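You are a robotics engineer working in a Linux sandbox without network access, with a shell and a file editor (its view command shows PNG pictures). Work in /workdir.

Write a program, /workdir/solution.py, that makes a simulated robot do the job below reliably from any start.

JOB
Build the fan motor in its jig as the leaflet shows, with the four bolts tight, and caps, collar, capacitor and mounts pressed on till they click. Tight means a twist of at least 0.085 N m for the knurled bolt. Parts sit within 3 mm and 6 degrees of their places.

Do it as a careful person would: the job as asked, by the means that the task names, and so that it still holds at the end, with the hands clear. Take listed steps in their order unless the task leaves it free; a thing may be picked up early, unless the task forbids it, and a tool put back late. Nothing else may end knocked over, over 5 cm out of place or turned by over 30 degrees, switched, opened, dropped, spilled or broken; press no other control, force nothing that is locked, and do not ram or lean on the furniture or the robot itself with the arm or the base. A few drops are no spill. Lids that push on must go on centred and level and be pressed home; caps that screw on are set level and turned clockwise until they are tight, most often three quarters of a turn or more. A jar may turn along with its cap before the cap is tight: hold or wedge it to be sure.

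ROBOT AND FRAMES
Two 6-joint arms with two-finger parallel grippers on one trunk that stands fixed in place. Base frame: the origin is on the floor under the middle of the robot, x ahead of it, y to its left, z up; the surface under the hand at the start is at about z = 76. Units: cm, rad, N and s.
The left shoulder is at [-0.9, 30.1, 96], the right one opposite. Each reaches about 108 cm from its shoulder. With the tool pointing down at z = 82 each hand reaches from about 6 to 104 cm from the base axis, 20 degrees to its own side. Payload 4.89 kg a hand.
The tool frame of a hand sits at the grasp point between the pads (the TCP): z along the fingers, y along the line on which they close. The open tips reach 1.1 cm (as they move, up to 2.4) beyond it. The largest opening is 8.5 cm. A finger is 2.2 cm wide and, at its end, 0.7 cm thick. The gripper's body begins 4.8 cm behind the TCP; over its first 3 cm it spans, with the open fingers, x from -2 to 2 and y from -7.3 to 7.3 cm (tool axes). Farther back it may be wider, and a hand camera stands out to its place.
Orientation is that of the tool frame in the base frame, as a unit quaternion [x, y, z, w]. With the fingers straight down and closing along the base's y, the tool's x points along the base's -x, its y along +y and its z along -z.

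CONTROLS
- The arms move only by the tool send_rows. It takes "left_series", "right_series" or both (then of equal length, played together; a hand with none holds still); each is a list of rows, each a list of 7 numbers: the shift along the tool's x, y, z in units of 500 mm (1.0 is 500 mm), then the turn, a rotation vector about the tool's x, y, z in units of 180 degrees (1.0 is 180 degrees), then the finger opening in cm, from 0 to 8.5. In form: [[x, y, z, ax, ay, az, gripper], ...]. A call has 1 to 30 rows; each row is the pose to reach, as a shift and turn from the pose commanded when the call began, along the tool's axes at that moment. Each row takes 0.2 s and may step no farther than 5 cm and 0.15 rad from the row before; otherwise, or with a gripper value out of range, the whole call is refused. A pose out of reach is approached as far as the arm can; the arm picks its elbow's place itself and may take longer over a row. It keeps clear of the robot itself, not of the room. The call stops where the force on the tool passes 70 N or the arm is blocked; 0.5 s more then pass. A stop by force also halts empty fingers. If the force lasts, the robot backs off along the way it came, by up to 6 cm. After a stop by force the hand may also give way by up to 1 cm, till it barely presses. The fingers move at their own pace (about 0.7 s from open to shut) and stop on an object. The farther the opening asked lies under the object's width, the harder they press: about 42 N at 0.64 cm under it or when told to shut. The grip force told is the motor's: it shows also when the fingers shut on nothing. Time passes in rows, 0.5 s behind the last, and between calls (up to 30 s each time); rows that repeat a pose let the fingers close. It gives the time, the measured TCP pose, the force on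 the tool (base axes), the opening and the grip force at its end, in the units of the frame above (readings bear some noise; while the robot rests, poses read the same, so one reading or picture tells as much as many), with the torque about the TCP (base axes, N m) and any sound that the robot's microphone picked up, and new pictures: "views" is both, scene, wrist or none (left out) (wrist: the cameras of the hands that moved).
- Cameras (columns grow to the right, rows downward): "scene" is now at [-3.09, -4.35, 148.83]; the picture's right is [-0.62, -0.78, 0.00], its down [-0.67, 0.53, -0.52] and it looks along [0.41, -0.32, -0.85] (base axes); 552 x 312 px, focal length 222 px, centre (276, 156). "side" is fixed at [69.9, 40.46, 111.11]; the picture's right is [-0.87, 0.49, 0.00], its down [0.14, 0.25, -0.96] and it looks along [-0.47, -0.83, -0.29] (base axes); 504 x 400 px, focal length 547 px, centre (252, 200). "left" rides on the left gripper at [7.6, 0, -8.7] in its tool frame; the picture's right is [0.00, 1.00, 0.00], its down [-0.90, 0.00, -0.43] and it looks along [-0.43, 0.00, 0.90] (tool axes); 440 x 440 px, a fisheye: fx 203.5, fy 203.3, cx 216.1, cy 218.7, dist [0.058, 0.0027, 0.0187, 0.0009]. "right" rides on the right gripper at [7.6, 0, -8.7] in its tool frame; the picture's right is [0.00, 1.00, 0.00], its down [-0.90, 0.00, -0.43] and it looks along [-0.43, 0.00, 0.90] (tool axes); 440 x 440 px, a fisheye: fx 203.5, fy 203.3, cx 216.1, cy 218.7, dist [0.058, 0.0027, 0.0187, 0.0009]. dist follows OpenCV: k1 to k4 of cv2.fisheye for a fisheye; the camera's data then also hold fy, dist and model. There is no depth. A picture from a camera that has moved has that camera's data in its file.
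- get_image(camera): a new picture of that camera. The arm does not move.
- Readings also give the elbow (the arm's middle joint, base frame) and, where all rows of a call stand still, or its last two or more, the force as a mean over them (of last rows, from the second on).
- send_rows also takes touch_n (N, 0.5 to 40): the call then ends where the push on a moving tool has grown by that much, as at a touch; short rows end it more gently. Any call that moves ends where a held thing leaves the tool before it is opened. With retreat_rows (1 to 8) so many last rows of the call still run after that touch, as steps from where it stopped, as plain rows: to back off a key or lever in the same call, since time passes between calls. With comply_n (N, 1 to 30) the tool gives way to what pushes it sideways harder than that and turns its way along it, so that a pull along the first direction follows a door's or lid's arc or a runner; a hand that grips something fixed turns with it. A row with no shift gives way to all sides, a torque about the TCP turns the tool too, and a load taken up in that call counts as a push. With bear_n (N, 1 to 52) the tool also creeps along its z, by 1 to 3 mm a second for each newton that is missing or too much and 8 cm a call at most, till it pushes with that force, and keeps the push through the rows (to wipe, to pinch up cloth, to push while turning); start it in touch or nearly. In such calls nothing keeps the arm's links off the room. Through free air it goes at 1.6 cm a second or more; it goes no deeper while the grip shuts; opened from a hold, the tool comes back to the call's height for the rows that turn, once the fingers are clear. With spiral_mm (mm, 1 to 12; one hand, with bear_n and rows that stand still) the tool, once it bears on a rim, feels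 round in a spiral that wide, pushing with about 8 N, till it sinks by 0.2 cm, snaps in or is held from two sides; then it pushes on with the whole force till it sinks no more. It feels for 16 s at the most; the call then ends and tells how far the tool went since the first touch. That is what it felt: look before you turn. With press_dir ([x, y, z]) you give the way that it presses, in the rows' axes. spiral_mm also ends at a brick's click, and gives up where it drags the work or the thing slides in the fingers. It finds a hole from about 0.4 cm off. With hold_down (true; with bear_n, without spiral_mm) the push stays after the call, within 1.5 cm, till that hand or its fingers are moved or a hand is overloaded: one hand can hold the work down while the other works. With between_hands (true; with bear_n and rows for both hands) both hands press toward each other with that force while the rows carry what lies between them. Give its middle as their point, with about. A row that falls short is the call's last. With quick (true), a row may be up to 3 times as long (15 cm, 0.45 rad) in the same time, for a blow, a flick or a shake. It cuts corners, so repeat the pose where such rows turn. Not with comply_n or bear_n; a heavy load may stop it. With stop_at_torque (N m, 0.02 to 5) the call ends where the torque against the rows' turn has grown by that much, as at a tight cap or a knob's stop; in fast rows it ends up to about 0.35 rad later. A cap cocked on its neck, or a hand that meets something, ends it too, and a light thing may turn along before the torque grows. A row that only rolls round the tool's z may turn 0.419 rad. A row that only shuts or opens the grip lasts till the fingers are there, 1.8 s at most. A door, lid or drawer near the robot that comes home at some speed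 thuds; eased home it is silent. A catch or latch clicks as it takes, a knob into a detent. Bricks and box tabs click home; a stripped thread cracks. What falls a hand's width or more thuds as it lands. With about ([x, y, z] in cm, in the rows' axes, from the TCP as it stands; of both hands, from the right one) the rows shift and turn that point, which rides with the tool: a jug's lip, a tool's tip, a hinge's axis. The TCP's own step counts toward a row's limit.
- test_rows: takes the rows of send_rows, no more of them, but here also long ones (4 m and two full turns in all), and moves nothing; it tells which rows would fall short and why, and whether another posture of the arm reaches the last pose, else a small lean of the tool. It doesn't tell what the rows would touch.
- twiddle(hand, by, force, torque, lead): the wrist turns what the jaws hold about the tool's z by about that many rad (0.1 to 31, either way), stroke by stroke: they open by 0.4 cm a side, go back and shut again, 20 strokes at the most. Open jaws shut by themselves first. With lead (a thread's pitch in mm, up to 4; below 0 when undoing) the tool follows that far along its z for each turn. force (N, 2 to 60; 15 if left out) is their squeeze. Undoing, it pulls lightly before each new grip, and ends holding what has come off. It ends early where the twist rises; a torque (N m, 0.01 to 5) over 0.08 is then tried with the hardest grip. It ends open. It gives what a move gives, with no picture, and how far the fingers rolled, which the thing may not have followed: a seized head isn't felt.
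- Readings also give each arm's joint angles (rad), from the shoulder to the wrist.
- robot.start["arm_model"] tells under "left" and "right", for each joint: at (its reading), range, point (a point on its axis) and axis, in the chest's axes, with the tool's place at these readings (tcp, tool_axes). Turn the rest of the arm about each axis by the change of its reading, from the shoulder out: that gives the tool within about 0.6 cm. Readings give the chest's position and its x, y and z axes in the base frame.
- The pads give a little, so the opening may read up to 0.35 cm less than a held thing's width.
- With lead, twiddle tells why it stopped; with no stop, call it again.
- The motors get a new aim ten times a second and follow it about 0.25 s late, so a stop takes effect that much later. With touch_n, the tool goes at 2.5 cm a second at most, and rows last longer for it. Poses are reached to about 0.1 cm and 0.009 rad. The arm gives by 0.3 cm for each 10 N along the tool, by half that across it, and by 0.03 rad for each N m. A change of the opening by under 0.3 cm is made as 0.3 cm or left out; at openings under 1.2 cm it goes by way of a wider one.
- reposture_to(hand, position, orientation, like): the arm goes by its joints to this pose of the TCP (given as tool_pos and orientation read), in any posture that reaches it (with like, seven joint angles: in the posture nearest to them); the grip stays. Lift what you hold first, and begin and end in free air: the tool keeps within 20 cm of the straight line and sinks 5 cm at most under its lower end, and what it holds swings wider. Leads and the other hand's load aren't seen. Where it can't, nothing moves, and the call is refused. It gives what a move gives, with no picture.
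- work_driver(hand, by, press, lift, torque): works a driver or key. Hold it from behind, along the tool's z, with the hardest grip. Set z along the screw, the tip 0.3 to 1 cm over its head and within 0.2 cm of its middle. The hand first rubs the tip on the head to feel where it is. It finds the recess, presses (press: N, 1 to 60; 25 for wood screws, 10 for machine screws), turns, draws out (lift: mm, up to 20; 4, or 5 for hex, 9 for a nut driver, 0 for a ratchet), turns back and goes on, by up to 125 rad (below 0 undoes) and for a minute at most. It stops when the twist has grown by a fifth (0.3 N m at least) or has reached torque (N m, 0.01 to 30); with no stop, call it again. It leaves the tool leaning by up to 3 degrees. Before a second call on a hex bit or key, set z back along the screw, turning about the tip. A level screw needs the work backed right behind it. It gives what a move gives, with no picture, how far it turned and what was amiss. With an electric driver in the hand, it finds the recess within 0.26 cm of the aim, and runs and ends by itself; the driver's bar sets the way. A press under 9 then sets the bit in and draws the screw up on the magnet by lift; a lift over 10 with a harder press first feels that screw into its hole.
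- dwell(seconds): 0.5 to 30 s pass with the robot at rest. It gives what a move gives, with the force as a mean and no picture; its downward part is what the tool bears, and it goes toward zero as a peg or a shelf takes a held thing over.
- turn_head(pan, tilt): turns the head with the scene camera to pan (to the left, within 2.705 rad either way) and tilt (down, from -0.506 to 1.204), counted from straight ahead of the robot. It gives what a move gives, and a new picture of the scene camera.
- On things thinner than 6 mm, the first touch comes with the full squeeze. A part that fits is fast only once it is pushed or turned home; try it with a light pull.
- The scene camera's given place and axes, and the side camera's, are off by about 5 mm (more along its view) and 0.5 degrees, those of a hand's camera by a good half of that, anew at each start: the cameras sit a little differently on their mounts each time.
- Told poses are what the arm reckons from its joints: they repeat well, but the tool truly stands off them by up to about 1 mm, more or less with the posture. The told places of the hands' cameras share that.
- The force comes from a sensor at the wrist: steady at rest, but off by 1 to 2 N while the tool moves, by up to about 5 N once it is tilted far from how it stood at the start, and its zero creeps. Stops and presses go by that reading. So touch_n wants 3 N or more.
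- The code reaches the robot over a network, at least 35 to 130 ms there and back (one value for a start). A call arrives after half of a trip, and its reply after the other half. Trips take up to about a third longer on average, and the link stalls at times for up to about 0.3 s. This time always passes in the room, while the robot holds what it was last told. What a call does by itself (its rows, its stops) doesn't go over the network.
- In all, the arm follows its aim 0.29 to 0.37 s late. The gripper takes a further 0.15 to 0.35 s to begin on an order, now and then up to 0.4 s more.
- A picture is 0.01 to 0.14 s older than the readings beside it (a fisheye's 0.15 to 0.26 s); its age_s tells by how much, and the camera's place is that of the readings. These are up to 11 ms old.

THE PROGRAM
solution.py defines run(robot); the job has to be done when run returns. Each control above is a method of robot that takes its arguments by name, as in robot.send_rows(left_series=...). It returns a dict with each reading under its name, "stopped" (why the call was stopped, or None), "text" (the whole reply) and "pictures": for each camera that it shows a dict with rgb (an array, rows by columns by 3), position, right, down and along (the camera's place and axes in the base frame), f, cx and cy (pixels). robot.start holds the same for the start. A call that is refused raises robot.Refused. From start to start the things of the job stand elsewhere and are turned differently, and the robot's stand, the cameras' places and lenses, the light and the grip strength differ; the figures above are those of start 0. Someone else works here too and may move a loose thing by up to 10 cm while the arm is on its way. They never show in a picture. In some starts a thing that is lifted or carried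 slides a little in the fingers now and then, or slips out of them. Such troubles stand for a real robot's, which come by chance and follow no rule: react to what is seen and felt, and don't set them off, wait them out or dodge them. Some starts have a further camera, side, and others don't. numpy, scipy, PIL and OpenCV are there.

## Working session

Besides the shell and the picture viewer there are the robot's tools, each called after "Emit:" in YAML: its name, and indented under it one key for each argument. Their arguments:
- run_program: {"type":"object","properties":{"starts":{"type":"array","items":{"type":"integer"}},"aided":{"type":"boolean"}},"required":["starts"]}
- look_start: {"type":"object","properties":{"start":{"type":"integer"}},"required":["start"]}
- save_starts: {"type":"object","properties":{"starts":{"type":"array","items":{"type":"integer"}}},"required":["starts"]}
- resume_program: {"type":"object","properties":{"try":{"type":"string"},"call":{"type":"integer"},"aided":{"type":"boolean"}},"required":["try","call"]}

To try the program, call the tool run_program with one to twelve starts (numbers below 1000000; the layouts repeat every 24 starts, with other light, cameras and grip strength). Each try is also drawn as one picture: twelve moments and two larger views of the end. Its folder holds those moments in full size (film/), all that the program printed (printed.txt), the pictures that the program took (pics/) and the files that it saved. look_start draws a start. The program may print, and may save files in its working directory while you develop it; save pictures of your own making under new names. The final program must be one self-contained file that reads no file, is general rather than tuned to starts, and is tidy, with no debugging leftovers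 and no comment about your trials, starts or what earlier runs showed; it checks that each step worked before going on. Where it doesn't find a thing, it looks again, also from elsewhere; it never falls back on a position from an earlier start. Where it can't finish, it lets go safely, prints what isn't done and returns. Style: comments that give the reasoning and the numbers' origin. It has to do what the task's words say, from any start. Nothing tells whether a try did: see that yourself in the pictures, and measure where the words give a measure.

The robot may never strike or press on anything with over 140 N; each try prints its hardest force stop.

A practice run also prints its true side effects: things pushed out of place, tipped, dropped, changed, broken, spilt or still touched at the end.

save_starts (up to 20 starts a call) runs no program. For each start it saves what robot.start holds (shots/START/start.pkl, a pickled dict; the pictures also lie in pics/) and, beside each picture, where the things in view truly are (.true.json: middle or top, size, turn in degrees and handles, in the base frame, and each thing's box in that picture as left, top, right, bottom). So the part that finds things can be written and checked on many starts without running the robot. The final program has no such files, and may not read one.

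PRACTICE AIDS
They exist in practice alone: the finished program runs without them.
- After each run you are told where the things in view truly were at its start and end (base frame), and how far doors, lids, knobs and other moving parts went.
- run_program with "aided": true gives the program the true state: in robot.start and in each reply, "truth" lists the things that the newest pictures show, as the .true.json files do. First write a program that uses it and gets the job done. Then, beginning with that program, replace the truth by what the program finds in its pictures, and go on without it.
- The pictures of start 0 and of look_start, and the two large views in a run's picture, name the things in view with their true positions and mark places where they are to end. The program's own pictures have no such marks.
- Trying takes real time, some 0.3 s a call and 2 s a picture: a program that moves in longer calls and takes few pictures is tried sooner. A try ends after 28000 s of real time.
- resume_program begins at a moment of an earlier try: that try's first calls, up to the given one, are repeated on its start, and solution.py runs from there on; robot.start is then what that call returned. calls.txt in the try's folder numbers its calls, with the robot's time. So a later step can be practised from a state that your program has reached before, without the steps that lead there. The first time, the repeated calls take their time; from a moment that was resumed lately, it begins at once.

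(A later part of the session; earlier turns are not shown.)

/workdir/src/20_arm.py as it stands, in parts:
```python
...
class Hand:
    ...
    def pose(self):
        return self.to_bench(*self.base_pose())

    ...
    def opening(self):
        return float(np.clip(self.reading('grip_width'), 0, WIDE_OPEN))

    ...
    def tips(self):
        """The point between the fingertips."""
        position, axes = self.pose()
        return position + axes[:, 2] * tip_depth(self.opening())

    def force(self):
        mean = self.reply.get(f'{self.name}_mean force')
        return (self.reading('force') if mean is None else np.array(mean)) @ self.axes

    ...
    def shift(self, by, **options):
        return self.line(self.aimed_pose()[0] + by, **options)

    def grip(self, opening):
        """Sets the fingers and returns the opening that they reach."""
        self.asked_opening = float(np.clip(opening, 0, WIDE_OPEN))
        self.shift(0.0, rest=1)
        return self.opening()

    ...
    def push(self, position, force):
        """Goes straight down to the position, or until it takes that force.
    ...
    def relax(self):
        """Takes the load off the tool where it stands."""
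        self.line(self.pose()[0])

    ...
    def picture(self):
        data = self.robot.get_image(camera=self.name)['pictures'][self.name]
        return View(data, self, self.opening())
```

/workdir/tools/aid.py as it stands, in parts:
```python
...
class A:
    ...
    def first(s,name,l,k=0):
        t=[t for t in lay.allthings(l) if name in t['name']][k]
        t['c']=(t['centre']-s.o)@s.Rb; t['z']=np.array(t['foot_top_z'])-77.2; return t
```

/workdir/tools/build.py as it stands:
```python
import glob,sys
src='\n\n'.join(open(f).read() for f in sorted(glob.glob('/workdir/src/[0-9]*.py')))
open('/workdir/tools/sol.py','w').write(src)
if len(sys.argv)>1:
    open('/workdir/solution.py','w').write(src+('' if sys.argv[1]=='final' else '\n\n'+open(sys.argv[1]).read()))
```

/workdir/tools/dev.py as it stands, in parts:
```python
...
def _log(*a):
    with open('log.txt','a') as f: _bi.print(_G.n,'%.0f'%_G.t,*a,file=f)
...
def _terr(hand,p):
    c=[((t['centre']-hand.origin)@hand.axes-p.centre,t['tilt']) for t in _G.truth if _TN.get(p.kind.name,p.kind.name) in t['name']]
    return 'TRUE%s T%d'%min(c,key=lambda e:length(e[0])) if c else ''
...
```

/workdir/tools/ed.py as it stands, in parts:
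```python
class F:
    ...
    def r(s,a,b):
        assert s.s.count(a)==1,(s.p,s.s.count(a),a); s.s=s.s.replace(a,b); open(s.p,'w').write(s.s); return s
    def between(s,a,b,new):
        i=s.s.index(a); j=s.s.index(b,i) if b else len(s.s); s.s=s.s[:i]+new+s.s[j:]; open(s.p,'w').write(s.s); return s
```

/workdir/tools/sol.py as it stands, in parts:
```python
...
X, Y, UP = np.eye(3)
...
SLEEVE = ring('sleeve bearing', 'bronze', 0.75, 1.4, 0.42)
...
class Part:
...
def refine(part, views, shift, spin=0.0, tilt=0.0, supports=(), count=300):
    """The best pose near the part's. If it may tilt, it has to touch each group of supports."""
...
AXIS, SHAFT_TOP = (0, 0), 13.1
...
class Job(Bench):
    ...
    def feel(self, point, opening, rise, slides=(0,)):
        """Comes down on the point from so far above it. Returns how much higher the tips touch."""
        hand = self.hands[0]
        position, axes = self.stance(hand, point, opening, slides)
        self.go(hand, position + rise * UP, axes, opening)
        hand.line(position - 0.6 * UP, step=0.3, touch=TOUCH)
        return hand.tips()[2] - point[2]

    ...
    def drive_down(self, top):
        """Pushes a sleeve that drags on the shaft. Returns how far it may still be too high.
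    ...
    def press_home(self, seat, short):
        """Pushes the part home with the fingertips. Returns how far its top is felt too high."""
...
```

```bash
cd /workdir && tools/S 8 "029_start*" "bear|touch|PRINT|push" 120 | sed 's/  */ /g' | head -230
```

```text
== 029_start101
261 565 exam sleeve bearing [-19.41 16.55 -0.5 ] T0 s0.98 TRUE[-0.05 -0.01 -0.02] T0
271 585 touch True foot [ 0.08 0. 12.76] [-0.42 -1.56 -1.3 ]
272 587 bear (10, 0) [-0.45 -0.37 13.2 ] [-0.5 -0.66 7.95] 1.48
274 589 touch True foot [ 0.1 -0.05 12.47] [ 0.36 -1.06 1. ]
275 591 bear (20,) [-0.43 -0.43 12.79] [-0.28 -0.82 15.18] 1.48
276 594 bear (30,) [-0.44 -0.38 10.48] [-0.58 -0.83 17.29] 1.44
281 600 touch True tips [ 0.02 0.07 13.62] [-0.71 -0.43 0.7 ]
282 602 bear (20,) [ 0.05 -0.07 13.44] [-0.48 -1.33 16.28] 1.08
283 605 bear (20,) [ 0.08 -0.09 13.41] [-0.53 -1.68 19.95] 1.08
284 607 bear (30,) [ 0.09 -0.25 13.34] [-0.07 -1.62 28.14] 1.08
285 609 bear (40,) [ 0.16 -0.3 13.1 ] [-1.06 -0.16 37.84] 1.04
286 612 bear (40,) [ 0.06 -0.21 12.65] [-0.49 0.67 37.36] 1.08
287 614 bear (40,) [ 0.06 -0.12 12.48] [-0.66 0.22 39.24] 1.12
288 616 bear (40,) [ 0. -0.09 12.41] [-0.37 -0.06 39.8 ] 1.12
289 618 bear (50,) [ 0.02 -0.01 12.25] [-0.69 0.49 47.7 ] 1.15
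290 621 bear (50,) [-0.09 0.14 12.14] [-0.62 0.37 49.96] 1.15
291 623 bear (52,) [-0.17 0.24 12.06] [-0.49 0.4 50.99] 1.15
293 625 PRINT Trying again: the sleeve bearing is loose or too high (2.46 cm).
295 629 touch True tips [ 0. 0.01 12.17] [-0.35 -0.35 1.4 ]
296 631 bear (20,) [ 0.04 0.01 12.04] [-0.71 0.02 16.36] 1.04
297 633 bear (30,) [-0.02 0.1 11.09] [-0.62 -0.36 23.89] 1.08
298 636 bear (30,) [-0. 0.05 10.13] [-0.07 -1.8 23.89] 0.92
299 639 bear (30,) [0.03 0.03 9.52] [-0.08 -1.17 26. ] 0.95
== 029_start102
259 552 exam sleeve bearing [-18.2 10.39 0.7 ] T0 s1.04 TRUE[ 0.06 0. -0.03] T0
269 578 touch True foot [0. 0.01 8.19] [ 0. -0.14 0.2 ]
274 588 touch True tips [ 0. -0.03 9.57] [-0.07 0.21 0.5 ]
== 029_start105
328 782 exam sleeve bearing [-19.42 21.64 -0.31] T65 s0.99 TRUE[ 0.1 0. -0.13] T90
338 803 touch True foot [-16.22 24.97 0.45] [ 0.21 -1.91 -1.7 ]
344 812 exam sleeve bearing [-15.73 24.93 0.7 ] T0 s1.11 TRUE[0.02 0.03 0.06] T0
353 834 touch True foot [0.02 0.03 8.19] [-0.14 0.57 1.3 ]
358 844 touch True tips [-0.05 -0.05 9.59] [-0.14 0.42 1.8 ]
== 029_start107
249 547 exam sleeve bearing [-4.62 29.97 -0.5 ] T0 s1.11 TRUE[0.03 0.01 0.13] T0
259 568 touch True foot [ 0.02 0.05 12.87] [0. 0. 1.2]
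260 570 bear (10, 0) [ 0.42 0.52 13.46] [0.04 0.58 7.59] 1.47
262 572 touch True foot [ 0.11 0.02 12.69] [0.56 0.85 1.1 ]
263 590 send_rows {'bear_n': 10, 'spiral_mm': 3} the right tool went since the first touch: [-0.17, -0.2, -0.24]
263 590 bear (10, 3) [ 0.16 0.5 13.2 ] [-0.22 0.54 7.9 ] 1.47
265 592 touch True foot [-0.16 0.03 12.43] [-0.21 0.64 1.2 ]
266 594 bear (20,) [ 0.16 0.54 12.92] [-0.03 0.33 15.39] 1.47
267 596 bear (30,) [ 0.14 0.52 10.75] [ 0.54 -0.03 17.85] 1.44
272 603 touch True tips [ 0. -0.05 13.79] [0.42 0.43 1.5 ]
273 606 bear (20,) [ 0.07 -0.04 13.66] [ 0.06 0.45 16. ] 0.66
274 608 bear (30,) [ 0.13 -0.04 13.48] [-0.46 0.57 27.36] 0.66
275 610 bear (30,) [ 0.15 -0.03 13.45] [-0.24 0.88 29.68] 0.66
276 613 bear (40,) [ 0.12 -0.07 13.01] [-0.98 0.23 36.4 ] 0.73
277 615 bear (40,) [ 0.11 -0.04 12.99] [-0.86 -0.02 39.59] 0.73
278 617 bear (50,) [ 0.12 -0.09 12.84] [-0.44 0.04 47.64] 0.91
279 620 bear (52,) [ 0.13 -0.09 12.81] [-0.21 -0.35 51.6 ] 0.91
281 622 PRINT Trying again: the sleeve bearing is loose or too high (3.21 cm).
283 625 touch True tips [ 0.05 0.03 12.9 ] [-0.64 0.49 1.8 ]
284 628 bear (20,) [ 0.14 -0.04 12.86] [-0.5 0.67 16.58] 1.05
285 630 bear (30,) [ 0.16 -0.08 12.63] [-0.49 0.8 27.07] 1.05
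286 632 bear (30,) [ 0.15 -0.04 12.4 ] [-0.33 0.44 28.47] 1.05
287 635 bear (30,) [ 0.11 -0.06 12.07] [-0.04 0.16 28.39] 1.05
288 637 bear (30,) [ 0.15 -0.03 11.83] [-0.15 -0.41 28.73] 1.08
289 639 bear (30,) [ 0.12 -0.04 11.65] [-0.16 -0.13 28.67] 1.05
290 642 bear (30,) [ 0.09 -0.07 11.41] [ 0.02 -0.13 28.4 ] 1.05
291 644 bear (30,) [ 0.12 -0.07 11.18] [ 0. -0.21 28.58] 1.05
292 646 bear (30,) [ 0.09 -0.05 10.81] [-0.34 0.24 27.94] 1.08
293 649 bear (30,) [ 0.04 -0.02 10.48] [ 0.01 0.42 28.21] 1.08
294 651 bear (30,) [ 0.07 -0.04 10.2 ] [ 0.06 0.58 28.27] 1.05
295 653 bear (30,) [ 0.09 -0.06 10.01] [ 0.04 0.15 28.99] 1.12
296 656 bear (30,) [ 0.09 -0.04 9.92] [-0.33 0.35 29.56] 1.12
297 658 bear (40,) [ 0.06 -0.03 9.49] [-0.82 0.31 36.36] 1.15
== 029_start108
238 522 exam sleeve bearing [-0.69 21.49 0.7 ] T0 s1.12 TRUE[ 0.08 0.04 -0.03] T0
248 544 touch True foot [-0.03 0.03 12.87] [ 0.42 -0.99 0.5 ]
249 547 bear (10, 0) [-0. 0.01 13.45] [ 0.22 -0.75 8.43] 1.49
251 549 touch True foot [ 0.02 0.01 12.68] [ 0.56 -0.99 0.7 ]
252 566 send_rows {'bear_n': 10, 'spiral_mm': 3} the left tool went since the first touch: [-0.17, -0.18, -0.3]
252 566 bear (10, 3) [-0.23 -0.05 13.14] [ 0.08 -0.54 8.04] 1.49
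254 569 touch True foot [-0.17 -0.09 12.36] [ 0.92 -1.06 0.8 ]
255 571 bear (20,) [-0.21 -0.15 13.01] [ 0.58 -0.37 16.38] 1.49
256 574 bear (30,) [-0.21 -0.09 11.06] [ 0.49 -0.62 19.35] 1.43
261 582 touch True tips [ 0.06 0.03 13.66] [-0.07 -0.35 1.3 ]
262 585 bear (20,) [ 0.04 -0.01 13.53] [-0.04 -0.41 16.03] 0.76
263 588 bear (30,) [ 0.01 -0.05 13.49] [ 0.34 -0.09 28.18] 0.73
264 590 bear (40,) [-0.05 0.01 13.03] [ 0.11 -0.25 36.72] 0.73
265 592 bear (40,) [-0.06 0.02 13.01] [ 0.88 -0.52 39.82] 0.73
266 595 bear (50,) [-0.08 0.06 12.98] [ 1.12 -0.8 48.67] 0.73
267 597 bear (52,) [-0.1 0.13 12.97] [ 0.92 -1.28 51.75] 0.73
269 600 PRINT Trying again: the sleeve bearing is loose or too high (3.37 cm).
271 603 touch True tips [-0.02 -0.06 13.05] [ 0.07 -0.5 1.5 ]
272 606 bear (20,) [ 0.03 -0.04 12.96] [-0.5 -0.08 16.83] 0.97
273 608 bear (30,) [-0.05 -0.05 12.77] [-0.43 -0.15 27.85] 1.0
274 610 bear (30,) [-0.05 -0.04 12.74] [ 0.32 -0.69 29.61] 1.05
275 613 bear (40,) [-0.04 0.01 11.83] [ 0.25 -0.45 33.81] 1.0
276 616 bear (40,) [-0.04 0.02 10.13] [ 0.86 -1.88 30.61] 1.24
277 618 bear (40,) [-0.04 0.01 10.06] [ 0.99 -1.51 38.97] 1.11
278 620 send_rows {'bear_n': 50, 'comply_n': 1} stops so far: 1, the hardest at 70 N stopped in row 8 (left hand): t
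278 620 bear (50,) [-0.1 -0.04 9.6 ] [ 1.9 -1.66 47.46] 1.08
== 029_start109
== 029_start113
210 443 exam sleeve bearing [-18.01 31.2 -0.45] T90 s1.01 TRUE[ 0.01 -0.08 0.04] T90
220 462 touch False foot [-16.25 24.94 0.31] [-1.2 1.63 1.8 ]
226 473 exam sleeve bearing [-16.4 24.82 0.7 ] T0 s1.18 TRUE[0.01 0. 0.09] T0
235 494 touch True foot [0.04 0.04 8.2 ] [0.07 0.07 0.2 ]
240 503 touch True tips [-0.01 -0.02 9.59] [-0.42 0.14 1.5 ]
== 029_start114
211 484 exam sleeve bearing [-4.94 17.21 0.7 ] T0 s1.20 TRUE[-0.04 0.03 0.02] T0
221 509 touch True foot [ 0.05 -0.01 8.83] [-1.2 -0.49 0.6 ]
226 519 touch True tips [-0.02 -0.02 9.61] [-1.2 -0.21 1.3 ]
== 029_start116
282 634 exam sleeve bearing [-3.07 25.66 0.7 ] T0 s1.14 TRUE[-0.04 0.01 0.04] T0
292 654 touch True foot [ 0.1 -0.04 12.84] [ 0. -1.98 1.1 ]
293 656 bear (10, 0) [ 0.09 -0.04 13.43] [-0.46 -1.6 7.91] 1.48
295 658 touch True foot [ 0.09 -0.09 12.67] [ 0. -1.98 1.8 ]
296 676 send_rows {'bear_n': 10, 'spiral_mm': 3} the left tool went since the first touch: [-0.2, -0.23, -0.31]
296 676 bear (10, 3) [-0.2 -0.07 13.09] [-0.1 -1.08 8.45] 1.48
298 678 touch True foot [-0.19 -0.09 12.34] [ 1.35 -1.48 0.8 ]
299 680 bear (20,) [-0.09 -0.13 12.94] [ 0.73 -1.24 16.69] 1.48
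300 682 bear (30,) [-0.13 -0.1 11.04] [ 0.45 -1.52 19.26] 1.48
305 689 touch True tips [-0.06 0.01 13.68] [ 0.14 -1.13 1.5 ]
306 691 bear (20,) [ 0.07 -0.14 13.51] [ 0.67 -1.72 16.26] 1.04
307 693 bear (20,) [ 0.06 -0.11 13.51] [ 0.86 -1.54 19.66] 1.08
308 696 bear (30,) [ 0.19 -0.24 13.42] [ 0.8 -1.51 28.08] 1.08
309 698 bear (40,) [ 0.23 -0.33 13.35] [ 0.82 -0.08 37.76] 1.04
310 700 bear (50,) [ 0.37 -0.33 13.19] [ 0.2 0.18 47.69] 1.08
311 702 bear (50,) [ 0.33 -0.25 12.54] [-0.79 -0.4 47.02] 1.16
312 705 bear (50,) [ 0.32 -0.23 12.38] [-0.16 -0.56 48.65] 1.2
313 708 bear (50,) [ 0.37 -0.22 12.21] [-0.83 -0.85 48.81] 1.28
314 711 bear (50,) [ 0.4 -0.25 12.04] [-0.73 -0.88 48.44] 1.4
315 714 bear (50,) [0.13 0.05 9.65] [-0.84 -1.32 34.79] 1.72
== 029_start119
279 656 exam sleeve bearing [ 0.67 21.3 0.7 ] T0 s1.17 TRUE[-0.01 0.04 0.01] T0
289 681 touch True foot [0. 0.02 8.17] [-0. 0.14 0.4 ]
294 692 touch True tips [-0. -0.03 9.59] [-0.14 0.28 0.6 ]
== 029_start98
249 532 exam sleeve bearing [-3.27 14.19 0.7 ] T0 s1.10 TRUE[-0.05 0.01 0.03] T0
259 550 touch True foot [-0.01 -0.03 12.85] [-1.2 0.49 0.7 ]
260 552 bear (10, 0) [-0.02 -0.05 13.45] [-0.94 0.66 7.97] 1.47
262 554 touch True foot [-0.03 -0.07 12.62] [-0.71 -0. -0.4 ]
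263 572 send_rows {'bear_n': 10, 'spiral_mm': 3} the left tool went since the first touch: [-0.17, -0.19, -0.28]
263 572 bear (10, 3) [-0.24 -0.11 13.14] [-0.97 0.67 7.71] 1.47
265 573 touch True foot [-0.25 -0.13 12.33] [-1.13 0.28 0.7 ]
266 576 bear (20,) [-0.26 -0.13 13.09] [-0.9 0.18 16.69] 1.47
267 578 bear (30,) [-0.28 -0.14 11.85] [-0.97 0.46 23.12] 1.47
272 584 touch True tips [-0.02 0.07 13.64] [-0.99 0.14 0.5 ]
273 586 bear (20,) [ 0.04 -0.07 13.52] [-0.94 0.52 16.8 ] 1.08
274 589 bear (30,) [ 0.1 -0.16 13.33] [-0.66 1.11 27.75] 0.92
275 591 bear (30,) [ 0.11 -0.15 13.31] [-0.5 1.77 29.65] 0.92
276 593 bear (40,) [ 0.13 -0.06 12.78] [-1.2 1.63 36.28] 0.97
277 596 bear (40,) [ 0.07 -0.09 12.73] [-1.17 1.48 39.57] 0.97
278 598 bear (50,) [ 0.09 -0.08 11.43] [-0.51 0.65 39.57] 1.4
279 601 bear (50,) [ 0.04 0.01 11.38] [-0.89 1.81 48.05] 1.31
280 603 bear (52,) [ 0.02 0.06 11.32] [-1.41 0.81 51.36] 1.31
282 605 PRINT Trying again: the sleeve bearing is loose or too high (1.72 cm).
284 609 touch True tips [-0.02 -0.01 11.47] [-1.27 0.56 1.2 ]
285 612 bear (20,) [ 0. -0.08 11.39] [-1.15 0.88 16.57] 1.08
286 614 bear (30,) [ 0.04 -0.11 10.83] [-1.15 1.33 26.02] 1.08
287 616 bear (30,) [ 0.04 -0.09 10.37] [-1.3 0.24 27.04] 1.08
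288 618 bear (30,) [ 0.01 -0.11 9.77] [-1.17 0.57 26.86] 1.08
289 621 bear (30,) [ 0.02 -0.07 9.5 ] [-1.08 0.83 28.44] 1.08
== 029_start99
329 778 exam sleeve bearing [-3.87 24.4 0.7 ] T0 s1.20 TRUE[ 0.01 -0.06 0.05] T0
329 778 PRINT Trying again: the brass cap has been moved.
348 822 exam sleeve bearing [-3.88 24.38 0.7 ] T0 s1.26 TRUE[ 0.03 -0.04 0.05] T0
357 845 touch True foot [-0.02 -0.07 13.07] [0.35 0.07 1.2 ]
358 847 bear (10, 0) [-0.84 0. 13.65] [0.23 0.04 8.07] 1.48
360 849 touch True foot [ 0.01 -0.02 12.82] [ 0.78 -0.49 0.8 ]
361 866 send_rows {'bear_n': 10, 'spiral_mm': 3} the right tool went since the first touch: [-0.19, -0.19, -0.35]
361 866 bear (10, 3) [-1.07 -0.01 13.23] [ 0.47 -0.34 9.08] 1.48
363 869 touch True foot [-0.14 0.04 12.48] [ 0.85 -0.84 1.9 ]
364 871 bear (20,) [-0.95 0.01 13.16] [ 0.48 -0.52 16.84] 1.48
365 873 bear (30,) [-0.99 0. 11.3 ] [ 0.5 -0.32 20.22] 1.48
370 882 touch True tips [-0.03 0.03 13.53] [ 0.28 -0.14 1.8 ]
371 885 bear (20,) [ 0.05 0.01 13.41] [ 0.42 -0.37 17.05] 1.05
372 887 bear (30,) [ 0.01 0.02 11.69] [ 0.31 -0.28 21.07] 1.05
373 889 bear (30,) [-0.02 0.02 10.09] [ 0.4 -0.39 21.12] 1.05
374 891 bear (30,) [0.02 0.02 9.54] [-0.52 -0.1 26.56] 1.09
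```

```bash
cd /workdir && tools/C 031_start108 234 330 400 | head -50; echo ------; tools/C 033_start108 234 400 300 | head -40
```

```text
235 STEP 8 sleeve bearing real 770 cpu 1
239 exam sleeve bearing [-0.7 21.45 0.7 ] T0 s1.10 TRUE[ 0.08 0.09 -0.03] T0
239 pick left c0.6 L0/0 op1.0 held [0. 0. 0.75] to [0. 0. 8.2] T0
246 w 1.49 29.0 miss [-0.04 0. -0.05]
248 inhand TRUE[ 0.05 -0.03 -0.08] T1 w 1.49
249 touch True foot [ 0.08 -0.01 12.84] [-0. -0.99 0.9 ] 1.49
250 bear (20,) [-0.11 0.51 13.16] [ 0.38 -1.37 14.52] 1.49
255 touch True tips [ 0. -0.05 13.77] [-0.07 -0.49 1.2 ] 0.0
256 bear (20,) [-0.12 0.37 13.68] [ 0.26 -1.15 16.43] 0.0
257 bear (30,) [-0.26 0.6 13.26] [ 1.63 -5.59 25.34] 0.0
258 bear (30,) [-0.3 0.69 13.1 ] [ 2.45 -7.48 27.4 ] 0.0
259 bear (30,) [-0.32 0.75 13.09] [ 2.35 -7.41 28.55] 0.0
260 bear (40,) [-0.36 0.9 13.05] [ 2.86 -8.34 37.12] 0.0
265 touch True tips [-0.02 0. 13.06] [ 0.28 -0.85 0.8 ] 1.08
266 touch False tips [-0.13 0.2 13.03] [-0.43 -0.99 13.3 ] 1.16
267 touch True tips [-0.17 0.12 13.03] [ 0.07 -0.78 6.5 ] 0.65
268 bear (20,) [-0.3 0.51 12.88] [ 1.34 -2.38 17.67] 0.89
269 bear (30,) [-0.24 0.58 12.87] [ 3.26 -6.15 27.31] 0.92
270 bear (40,) [-0.25 0.68 12.78] [ 4.51 -9.37 36.68] 0.97
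271 bear (50,) [-0.31 0.99 11.62] [ 4.71 -10.61 40.91] 1.0
272 bear (50,) [-0.27 1.03 10.85] [ 4.45 -12.8 42.73] 1.05
273 bear (50,) [-0.28 1.05 10.47] [ 4.36 -11.2 45.35] 1.05
274 send_rows {'bear_n': 50, 'comply_n': 1} stopped in row 8 (left hand): the held thing left the tool
274 bear (50,) [-0.68 1.95 8.62] [ 3.06 -5.92 38.84] 1.11
276 PRINT Trying again: the sleeve bearing is not felt in its place.
311 STOCK 10 / 11 capac(1,18 T90 1.19) | brass(-9,-12 T0 1.20) | bolt(-8,-26 T0 1.05) | bolt(-4,-25 T0 0.91) | bolt(1,-25 T0 0.92) | bolt(5,-26 T0 0.91) | felt (-8,19 T0 1.28) | colla(-0,13 T0 1.33) | rubbe(-16,-6 T90 1.20) | rubbe(-18,-27 T90 1.17)
311 PRINT Trying again: the sleeve bearing is not to be seen.
------
235 STEP 8 sleeve bearing real 7 cpu 1
239 exam sleeve bearing [-0.69 21.47 0.7 ] T0 s1.10 TRUE[ 0.07 0.07 -0.03] T0
239 pick left c0.6 L0/0 op1.0 held [0. 0. 0.75] to [0. 0. 8.2] T0
246 w 1.49 28.7 miss [-0.01 0. -0. ]
248 inhand TRUE[ 0.07 0. -0.01] T0 w 1.49
249 touch True foot [ 0.03 0.05 12.86] [-0.5 -0.49 -0.5 ] 1.49
253 push 12 0.05,-0.02,0.58/-0,-1,8 0.01,-0.10,0.46/0,0,10 0.01,-0.01,0.34/-0,-1,12 -0.02,-0.02,0.24/0,-1,14
258 touch True tips [-0.43 1.46 13.89] [-0.07 -0.21 1.3 ] 0.0
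264 push 54 0.04,-0.08,4.35/-0,1,22 0.01,-0.08,4.30/-1,3,39 0.04,-0.13,4.25/-2,4,48 0.05,-0.11,4.20/-2,4,52 0.03,-0.05,4.16/-1,3,54 0.02,-0.03,4.12/-2,3,58
268 touch True tips [-0.43 1.61 13.55] [-0.21 -0.64 1.8 ] 0.0
273 push 54 0.04,-0.09,4.15/-1,1,26 0.03,-0.09,4.11/-1,2,40 -0.00,-0.09,4.10/-1,3,47 0.07,-0.10,4.07/-2,3,53 0.05,-0.05,4.04/-2,3,56
278 push 54 -0.01,0.00,-0.51/-1,4,14
282 touch True tips [-0.45 1.62 13.44] [ 0.21 -0.21 1.7 ] 0.0
287 push 54 0.06,-0.09,4.04/-1,2,26 0.01,-0.10,4.01/-1,4,41 0.03,-0.07,3.97/-1,4,48 0.03,-0.08,3.93/-1,4,52 0.03,-0.05,3.90/-0,4,55
292 touch True tips [ 0.02 0.02 13.36] [0.42 0.14 1.5 ] 1.11
293 bear (20,) [ 0.05 -0.13 13.28] [ 0.81 -0.19 16.88] 1.16
294 bear (30,) [-0.04 -0.1 12.69] [-0.86 -0.17 25.73] 1.57
295 bear (30,) [-0.1 -0.09 12.61] [-0.41 -0.42 28.51] 1.67
296 send_rows {'bear_n': 40, 'comply_n': 1} stopped in row 4 (left hand): the held thing left the tool
296 bear (40,) [-0.06 -0.15 12.45] [-0.93 -0.49 30.97] 1.49
297 bear (40,) [-0.01 -0.26 12.08] [-0.63 0.66 31.24] 1.92
298 bear (40,) [-0.07 -0.17 12.08] [-0.08 -0.08 40.25] 1.92
299 bear (50,) [-0.01 0.02 9.23] [ 1.32 -0.49 32.5 ] 3.51
302 PRINT Trying again: the sleeve bearing is not felt in its place.
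302 END real 817 cpu 7
```

```bash
cd /workdir && sed -n 140,283p src/45_parts.py && cat src/50_look.py
```

```text
    for view in views:
        if kind.is_round:
            side = unit(np.cross(axes[..., 2], view.position - feet))
            axes = np.stack([np.cross(side, axes[..., 2]), side, axes[..., 2]], -1)
        pixels, normals, faces = trace(view, kind.outline, feet, axes)
        seen = (faces > 0) * sample(view.free(), pixels)
        edges = np.sum(seen * contrast(view, pixels, (0.8 + 1.2 * coarseness) * normals), 1)
        border = seen * (faces == 1)
        spill = np.sum(border * sample(view.likeness(kind.patches[0][0]), pixels + 2.5 * normals), 1)
        painted = area = 0.0
        for paint, surface in kind.patches:
            places = feet[:, None] + surface[:, 0] @ axes.transpose(0, 2, 1)
            facing = np.sum(unit(view.position - places) * (surface[:, 1] @ axes.transpose(0, 2, 1)), -1)
            spots = view.project(places)
            shown = np.maximum(facing - 0.1, 0) * sample(view.free(), spots)
            painted += np.sum(shown * sample(view.likeness(paint), spots), 1)
            area += shown.sum(1)
        share = seen.sum(1) / np.maximum((faces > 0).sum(1), 1)
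        total += share * (edges / (seen.sum(1) + 1)
                          + 0.7 * (painted / (area + 0.3) - spill / (border.sum(1) + 1)))
        weight += share
    return total / np.maximum(weight, 0.5 * len(views))


def unsupported(kind, feet, axes, solids):
    """How far each pose clearly sinks into the solids, or hovers over them."""
    corners = np.vstack([solid.corners() for solid in kind.solids])
    gap = gaps(feet[:, None] + corners @ axes.transpose(0, 2, 1), 0.0, solids, 1.0)
    return np.clip(np.abs(gap) - 0.05 - 0.03 * kind.width, 0, 0.5)


def refine(part, views, shift, spin=0.0, tilt=0.0, supports=(), count=300):
    """The best pose near the part's. If it may tilt, it has to touch each group of supports."""
    kind = part.kind
    shown = BOLT_HEAD if kind is BOLT and part.upright else kind   # the rest is in a hole

    def poses(trials):
        axes = turn(UP, trials[:, 5]) @ turn(trials[:, 3:] * [1, 1, 0]) @ part.axes
        return part.body + trials[:, :3] - axes @ kind.solids[0].centre, axes

    def score(trials, coarseness):
        feet, axes = poses(trials)
        return (resemblance(shown, views, feet, axes, coarseness)
                - 0.3 * sum(unsupported(kind, feet, axes, solids) for solids in supports))

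    spread = np.array([shift, shift, shift * (tilt > 0), tilt, tilt, spin])
    trials = np.vstack([np.zeros(6), RANDOM.uniform(-1, 1, (count, 6)) * spread])
    best, found = climb(score, trials, np.minimum(0.3 * spread, 0.3), 12 if tilt else 7)
    feet, axes = poses(best[None])
    return Part(kind, feet[0], axes[0], found)


def lying_axes(kind):
    return turn(Y, np.pi / 2)


def resting(kind, place, axes):
    """The part with its body over the place and its lowest point at the place's height."""
    foot = place - axes @ kind.solids[0].centre
    lowest = min(solid.placed(foot, axes).corners()[:, 2].min() for solid in kind.solids)
    return Part(kind, foot + (place[2] - lowest) * UP, axes)


def locate(kind, views, place, solids, reach=0.8):
    """The pose near the place that explains the views best: standing, lying or leaning."""
    def best_of(parts):
        return max(parts, key=lambda part: part.score)

    size = max(kind.width, kind.height)
    around = grid((-1, 0, 1), (-1, 0, 1), (0,))
    found = []
    for at in grid(place[:1], place[1:2], np.unique(ground(place + (reach + 0.3) * around, solids))):
        if not kind.is_round:   # a square's outline fits nearly as well after a quarter turn
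            part = refine(resting(kind, at, np.eye(3)), views, reach, np.pi / 2, count=900)
            found += [part, refine(part.turned(np.pi / 2), views, 0.1, 0.05, count=20)]
            continue
        part = refine(resting(kind, at, lying_axes(kind)), views, reach + 0.1 * kind.height, np.pi,
                      count=int(300 + 200 * kind.height))
        for angle in (0, np.pi)[:2 - kind.reversible]:   # and a lying part's after a half turn
            found.append(refine(part.turned(angle), views, 0.1 * size, 0.15, count=int(40 * size)))
        if kind is not BOLT:
            found.append(refine(resting(kind, at, np.eye(3)), views, reach, count=150))
        if kind is not ROTOR and not kind.reversible:   # after a fall it may stand on its head
            found.append(refine(resting(kind, at, DOWNWARD), views, reach, count=150))
    for part in found:   # of two poses that fit alike, the plainer one is likelier
        part.score -= (0.025 * (1 - part.axes[2, 2])
                       + 0.5 * unsupported(kind, part.foot[None], part.axes[None], solids)[0])
    best = best_of(found)
    spread = best.centre + (0.6 * size + 0.3) * np.vstack([unit(around), around / 2])
    levels = ground(spread, solids)
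    if np.ptp(levels) > 0:   # it may stand on the lowest of them and lean on something higher
        floor = [solid for solid in solids if solid.top < levels.min() + 0.01]
        supports = floor, [solid for solid in solids if solid not in floor]
        tries = [refine(best, views, 0.3, 0.1, 0.3, supports)]
        if kind.is_round and kind.height < 2 * kind.width:
            upright = Part(kind, best.centre + (0.2 - kind.height / 2) * UP, np.eye(3))
            tries.append(refine(upright, views, reach, 0, 1.0, supports, count=2000))
        leaning = best_of(tries)
        # The more freedom a fit has, the better it has to be, above all for a slight tilt.
        off = length(np.cross(leaning.axes[:, 2], best.axes[:, 2])) * size
        leaning.score -= 0.04 + 0.07 * max(1 - off, 0)
        if leaning.score > best.score and off > 0.3:
            best = leaning
    return best


def sightings(kind, paint, views, solids, shunned, count):
    """The places where a blot of the paint and of the kind's size stands out, the best first."""
    step = 0.25
    xs, ys = np.arange(-21, 32, step), np.arange(-40, 48, step)
    plan = grid(xs, ys, (0,)).reshape(len(xs), len(ys), 3)
    taken = ground(plan, shunned) > TABLE_Z
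    plan[..., 2] = ground(plan, solids)
    best = np.zeros(taken.shape)
    for height in {0.8 * min(kind.height, 7.7), 0.8 * min(kind.width, kind.height)}:
        total, weight = 0.0, 0.3
        for view in views:
            pixels = view.project(plan + height * UP)
            sight = unit(view.position - plan - height * UP)
            # A line of sight that goes on past the bench's edge meets the grey floor.
            beyond = plan[..., 0] - sight[..., 0] / sight[..., 2] * height < -20.5
            trust = sample(view.free(), pixels) * sight[..., 2] ** 4 * np.where(beyond, 0.3, 1)
            total += trust * sample(view.likeness(paint), pixels)
            weight += trust
        inner, outer = (cv2.GaussianBlur(total / weight, None, share * kind.width / step)
                        for share in (0.3, 0.7))
        best = np.maximum(best, np.where(taken, 0, inner - outer))
    peaks = (best == cv2.dilate(best, np.ones((9, 9)))) & (best > max(0.2 * best.max(), 0.01))
    return plan[peaks][np.argsort(-best[peaks])[:count]]


def visibility(view, place, solids, margin=0.1):
    """1 if the view shows the place well, less if the solids or the gripper hide it."""
    ray = np.linspace(place, view.position, 60)[4:]
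    hidden = gaps(ray[None], 0.0, solids)[0] < margin
    shown = sample(view.free(), view.project(place + grid((-1, 1), (-1, 1), (0,)))).mean()
    return shown ** 2 * (0.3 if hidden else 1)


def clear_views(views, place, solids, count=3):
    """The views that show the place largest, and unhidden."""
    merits = np.array([visibility(view, place, solids) / length(view.position - place)
                       for view in views])
    return [views[i] for i in np.argsort(-merits)[:count] if merits[i] >= 0.5 * merits.max()]
# --------------------------------------------------------------------------------------------------
# Looking
# --------------------------------------------------------------------------------------------------

def attitudes(leans, spins=24):
    """Tool axes for all rolls, with the tool leaning by the angles to all sides."""
    rolled = turn(UP, np.arange(spins) * 2 * np.pi / spins) @ DOWNWARD
    return np.concatenate([turn(heading(side * np.pi / 4), lean) @ rolled
                           for lean in leans for side in range(8 if lean else 1)])


def effort(hand, positions, axes):
    """About how many seconds the hand needs to get to each pose."""
    position, now = hand.aimed_pose()
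    swing = np.abs(hand.posture(positions, axes) - hand.posture(position, now))[:, 3:].max(1)
    return 0.2 * np.maximum(length(positions - position) / 4, swing / 0.13)


def viewpoint(hand, target, distance, solids, opening, earlier, size, lean=0.0, side=None):
    """A pose that shows the target unhidden, from the side asked or unlike the earlier views."""
    axes = attitudes((0, 0.25, 0.5, 0.8))
    # The target is to appear a little above the picture's middle, clear of the fingertips.
    sights = axes @ unit(CAMERA_AXES[2] - 0.1 * CAMERA_AXES[1])
    for reach in distance + np.array([0, 3, 7, 12]):
        positions = target - reach * sights - axes @ CAMERA_PLACE
        cost = (0.06 * effort(hand, positions, axes)
                + np.abs(np.arccos(np.clip(-axes[:, 2, 2], -1, 1)) - lean)
                + 4 * np.maximum(sights[:, 2] + 0.7, 0))
        if side is not None:
            cost += 3 * length(sights + unit(side))
        for view in earlier:
            apart = np.arccos(np.clip(sights @ unit(target - view.position), -1, 1))
            cost += 4 * np.maximum(0.55 - apart, 0)
        rays = target - sights[:, None] * np.arange(size, reach, 0.7)[:, None]
        cost += 1.5 * np.maximum(0.6 * size - gaps(rays, 0.0, solids), 0)
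        cost[~hand.reaches(positions, axes, spare=1.0)] = np.inf
        for chosen in np.array_split(np.argsort(cost)[:np.isfinite(cost).sum()], 8):
            if len(chosen):
                free = hand.clearance(positions[chosen], axes[chosen], opening, solids) > 1.5
                if free.any():
                    return positions[chosen[free][0]], axes[chosen[free][0]]
    raise Trouble('no place to look from')


def rough_bench(views):
    """The bench frame to a centimetre or so, from the colours of board, bench top and floor."""
    steps = np.arange(-130, 131.0)
    # Green less blue, in logarithms: grey room, yellow bench top, wooden board.
    tones = np.array([0.05, 0.63, 0.31], np.float32)
    xs, ys = np.arange(-32, 23.0), np.arange(-31, 58.0)
    plan = grid(xs, ys, (TABLE_Z - 1,)).reshape(len(xs), len(ys), 3)
    pattern = np.eye(3, dtype=np.float32)[(TABLE.distance(plan) < 0) * 1 + (BOARD.distance(plan) < 0)]
    pattern *= np.float32([0.5, 1, 2])   # the board counts most: the rest is partly covered
    plane = grid(steps + 60, steps, (ROUGH_BOARD_Z - 0.5,)).reshape(len(steps), len(steps), 3)
    votes = 0
    for view in views:
        pixels = view.project(plane)
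        colour = sample(np.log(view.rgb), pixels)
        likeness = np.exp(-(((colour[..., 1] - colour[..., 2])[..., None] - tones) / 0.13) ** 2)
        votes += likeness * sample(view.free(), pixels)[..., None]
    votes -= votes.mean(-1, keepdims=True)
    found = []
    for yaw in np.radians(np.arange(-180, 180, 1.5)):
        cells = grid(steps, steps) @ turn(UP, yaw)[:2, :2].T + 130
        turned = sample(votes, cells[:, ::-1].reshape(len(steps), len(steps), 2))
        _, best, _, (column, row) = cv2.minMaxLoc(cv2.matchTemplate(turned, pattern, cv2.TM_CCORR))
        offset = np.array([steps[row] - xs[0], steps[column] - ys[0], 0])
        found.append((best / pattern.sum(), yaw, (60, 0, ROUGH_BOARD_Z) + turn(UP, yaw) @ offset))
    return max(found, key=lambda entry: entry[0])
```

```bash
cd /workdir && cat src/70_bench.py && cat tools/ed.py tools/mk.sh
```

```text
# --------------------------------------------------------------------------------------------------
# Knowing the bench
# --------------------------------------------------------------------------------------------------

UNSEEN = box((-22, 30), (-40, 48), (-60, 13))   # any part, even the standing rotor, is under this
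MOTOR = np.array([0.0, 0.0, 3.0])
STATIONS = [(1, -17), (-15, -19), (-15, 1), (-15, 22), (4, 30), (5, 12)]
FAR_STATIONS = [(17, -14), (0, -32), (-10, 36), (18, 27), (17, 7)]


class Bench:
    """Both hands, and what they know of the things on the bench."""

    def __init__(self, robot):
        self.robot = robot
        self.hands = [Hand(robot, 'right'), Hand(robot, 'left')]   # the one nearer the jig first
        self.unparked = list(self.hands)
        self.steps = list(STEPS)   # those still to do
        self.fitted = []
        self.loose = None          # None while nothing is known of the loose parts
        self.refuted = []          # what looked like a part from afar, but not from close by
        self.failures = 0          # in the step at hand

    def structure(self):
        return FIXTURES + [solid for part in self.fitted for solid in part.solids()]

    def solids(self, but=None):
        found = self.structure()
        if self.loose is None:
            return found + [UNSEEN]
        for part in self.loose:
            if part is not but:
                found += part.solids()
                if part.kind is ROTOR and part.upright:   # it topples at the lightest touch
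                    found += [post(*part.foot[:2], 2.2, -1, part.foot[2] + 6.5),
                              post(*part.foot[:2], 1.0, -1, part.foot[2] + 13)]
        return found

    def go(self, hand, position, axes, opening=None):
        """Sends the other arm home and this one to the pose. Fingers shut first, but open last."""
        for other in self.unparked:
            if other is not hand:
                other.park(self.solids())
        self.unparked = [hand]
        opening = hand.asked_opening if opening is None else opening
        hand.asked_opening = min(opening, hand.asked_opening)
        hand.travel(position, axes, self.solids())
        if opening > hand.asked_opening:
            hand.grip(opening)

    def look(self, hand, target, distance, earlier=(), size=3.0, **wishes):
        opening = WIDE_OPEN if size > 2.9 else hand.asked_opening
        pose = viewpoint(hand, target, distance, self.solids(), opening, earlier, size, **wishes)
        self.go(hand, *pose, opening)
        return hand.picture()

    def find_frame(self):
        """Finds the bench roughly, then to a few millimetres. Returns the view that showed it."""
        views = [View(data) for data in self.robot.start['pictures'].values()]
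        for pan in (0.0, -0.7, 0.7, 0.0):
            _, yaw, origin = rough_bench(views)
            for hand in self.hands:
                hand.origin, hand.axes = origin, turn(UP, yaw)
            # The right hand is nearer the bolts, so it is preferred while it reaches the jig.
            self.hands.sort(key=lambda hand: (max(length((origin - SHOULDER * hand.mirror)[:2]), 83),
                                              hand.name != 'right'))
            hand = self.hands[0]
            view = self.look(hand, MOTOR, 26)
            offset, score = bench_offset(view, 2.2, 0.05)
            if score > 0.2:   # a true fit scores about 0.35, a false one about 0.1
                hand.origin, hand.axes = hand.to_base(offset[:3], turn(UP, offset[3]))
                return View(view.data, hand, view.opening)
            views.append(View(self.robot.turn_head(pan=pan, tilt=0.85)['pictures']['scene']))
        raise Trouble('the board with the jig is not to be seen')

    def calibrate(self, hand, views):
        misfit = adjust(hand, views, [bench_offset(view, 0.9, 0.004)[0][:3] for view in views])
        if misfit > 0.6:   # sound fits leave about 0.3 pixels
            raise Trouble('the jig does not look as expected')

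    def measure_jig(self, hand):
        """Fits the hand's bench frame and camera to close views of the jig from all sides."""
        views = []
        for distance, lean in ((24, 0), (17, 0), (17, 0), (18, 0.5), (18, 0.5), (24, 0)):
            views.append(self.look(hand, MOTOR, distance, views[-3:], lean=lean))
        self.calibrate(hand, views)
        return views

    def overviews(self, stations):
        """Pictures from high over the stations, a little to the front to see behind the board."""
        self.loose, views = None, []
        for station in stations + RANDOM.uniform(-1.5, 1.5, (len(stations), 2)):
            side = UP - 0.35 * X if station[0] < -12 else None
            for hand in self.hands:
                try:
                    views.append(self.look(hand, np.append(station, 0), 25, side=side))
                    break
                except Trouble as trouble:
                    print(f'The {hand.name} hand cannot look there: {trouble}')
        return views

    def take_stock(self, views=None):
        """Finds the loose parts. For missing ones it looks farther out, and round the motor."""
        views = views or self.overviews([(-3, -2)] + STATIONS)
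        found, shunned = [], CLUTTER + JIG
        for search in range(5):
            wanted = [seat.kind for seat in self.steps]
            for part in found:
                wanted.remove(part.kind)
            if not wanted:
                break
            if search == 1:
                views += self.overviews(FAR_STATIONS)
                for side in heading(np.arange(4) * np.pi / 2):
                    views.append(self.look(self.hands[0], MOTOR, 20, side=UP + 0.5 * side))
            if search == 3:   # last, since much in the motor looks like a part
                shunned = CLUTTER
            self.loose = found + census(wanted, views, self.structure(), shunned,
                                        found + self.fitted, self.refuted)
            for part in self.loose[len(found):]:
                if not is_sure(part):
                    self.examine(part)
            found = self.loose

    def check_stock(self, views):
        """Someone may have moved a part, perhaps into the hands' way. Its old place tells."""
        for part in self.loose:
            others = [solid for solid in self.solids(but=part) if solid not in (BOARD, TABLE)]
            good = [view for view in views if length(view.position - part.body) < 26
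                    and visibility(view, part.body, others, 0.6) > 0.9]
            if good and refine(part, good, 0.4, count=40).score < 0.55 * part.score:
                self.loose = None
                raise Trouble(f'the {part.kind.name} has been moved')

    def examine(self, part):
        """Measures a loose part from close by. Returns its new record, or None, and the views."""
        kind, holder = part.kind, holder_of(part)
        size = kind.width if holder and kind is BOLT else max(kind.width, kind.height)
        hand = min(self.hands, key=lambda hand: max(
            length(hand.posture(part.body + 8 * UP, DOWNWARD)[1:3]), STRETCH_MAX + 3))
        target = part.body if kind is BOLT else part.centre
        views = []
        for _ in range(1 if holder else 2):
            views.append(self.look(hand, target, 14 + 0.5 * size, views, 0.6 + 0.6 * size))
        if holder:
            found = refine(part, views, 0.25)
        else:
            found = locate(kind, views, part.body, self.structure())
        if not holder and not (found.upright and is_sure(found)) and found.score > DOUBTFUL - 0.15:
            # A look at its end tells which way round it lies.
            side = UP + 0.9 * unit(found.axes[:, 2] * [1, 1, 0] + 0.1 * RANDOM.standard_normal(3))
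            views.append(self.look(hand, target, 14 + 0.5 * size, (), 0.6 + 0.6 * size, side=side))
            found = max((locate(kind, views, found.body, self.structure(), reach)
                         for reach in (0.3, 0.8)), key=lambda found: found.score)
        self.loose.remove(part)
        # Where the search has been in vain, a poorer likeness has to do; the fingers will tell.
        if found.score < DOUBTFUL + 0.08 * (not holder and self.failures < 3):
            self.refuted.append(part)
            return None, views
        self.loose.append(found)
        return found, views
class F:
    def __init__(s,n):
        import glob; s.p=glob.glob('/workdir/src/%s*'%n)[0] if n[0].isdigit() else '/workdir/'+n; s.s=open(s.p).read()
    def r(s,a,b):
        assert s.s.count(a)==1,(s.p,s.s.count(a),a); s.s=s.s.replace(a,b); open(s.p,'w').write(s.s); return s
    def between(s,a,b,new):
        i=s.s.index(a); j=s.s.index(b,i) if b else len(s.s); s.s=s.s[:i]+new+s.s[j:]; open(s.p,'w').write(s.s); return s
#!/bin/bash
# usage: mk.sh 'python overrides'
cd /workdir; cat tools/dev.py > tmp/dev1.py; echo "$1" >> tmp/dev1.py; python3 tools/build.py tmp/dev1.py; python3 -c "import ast;ast.parse(open('/workdir/solution.py').read())"; date
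```

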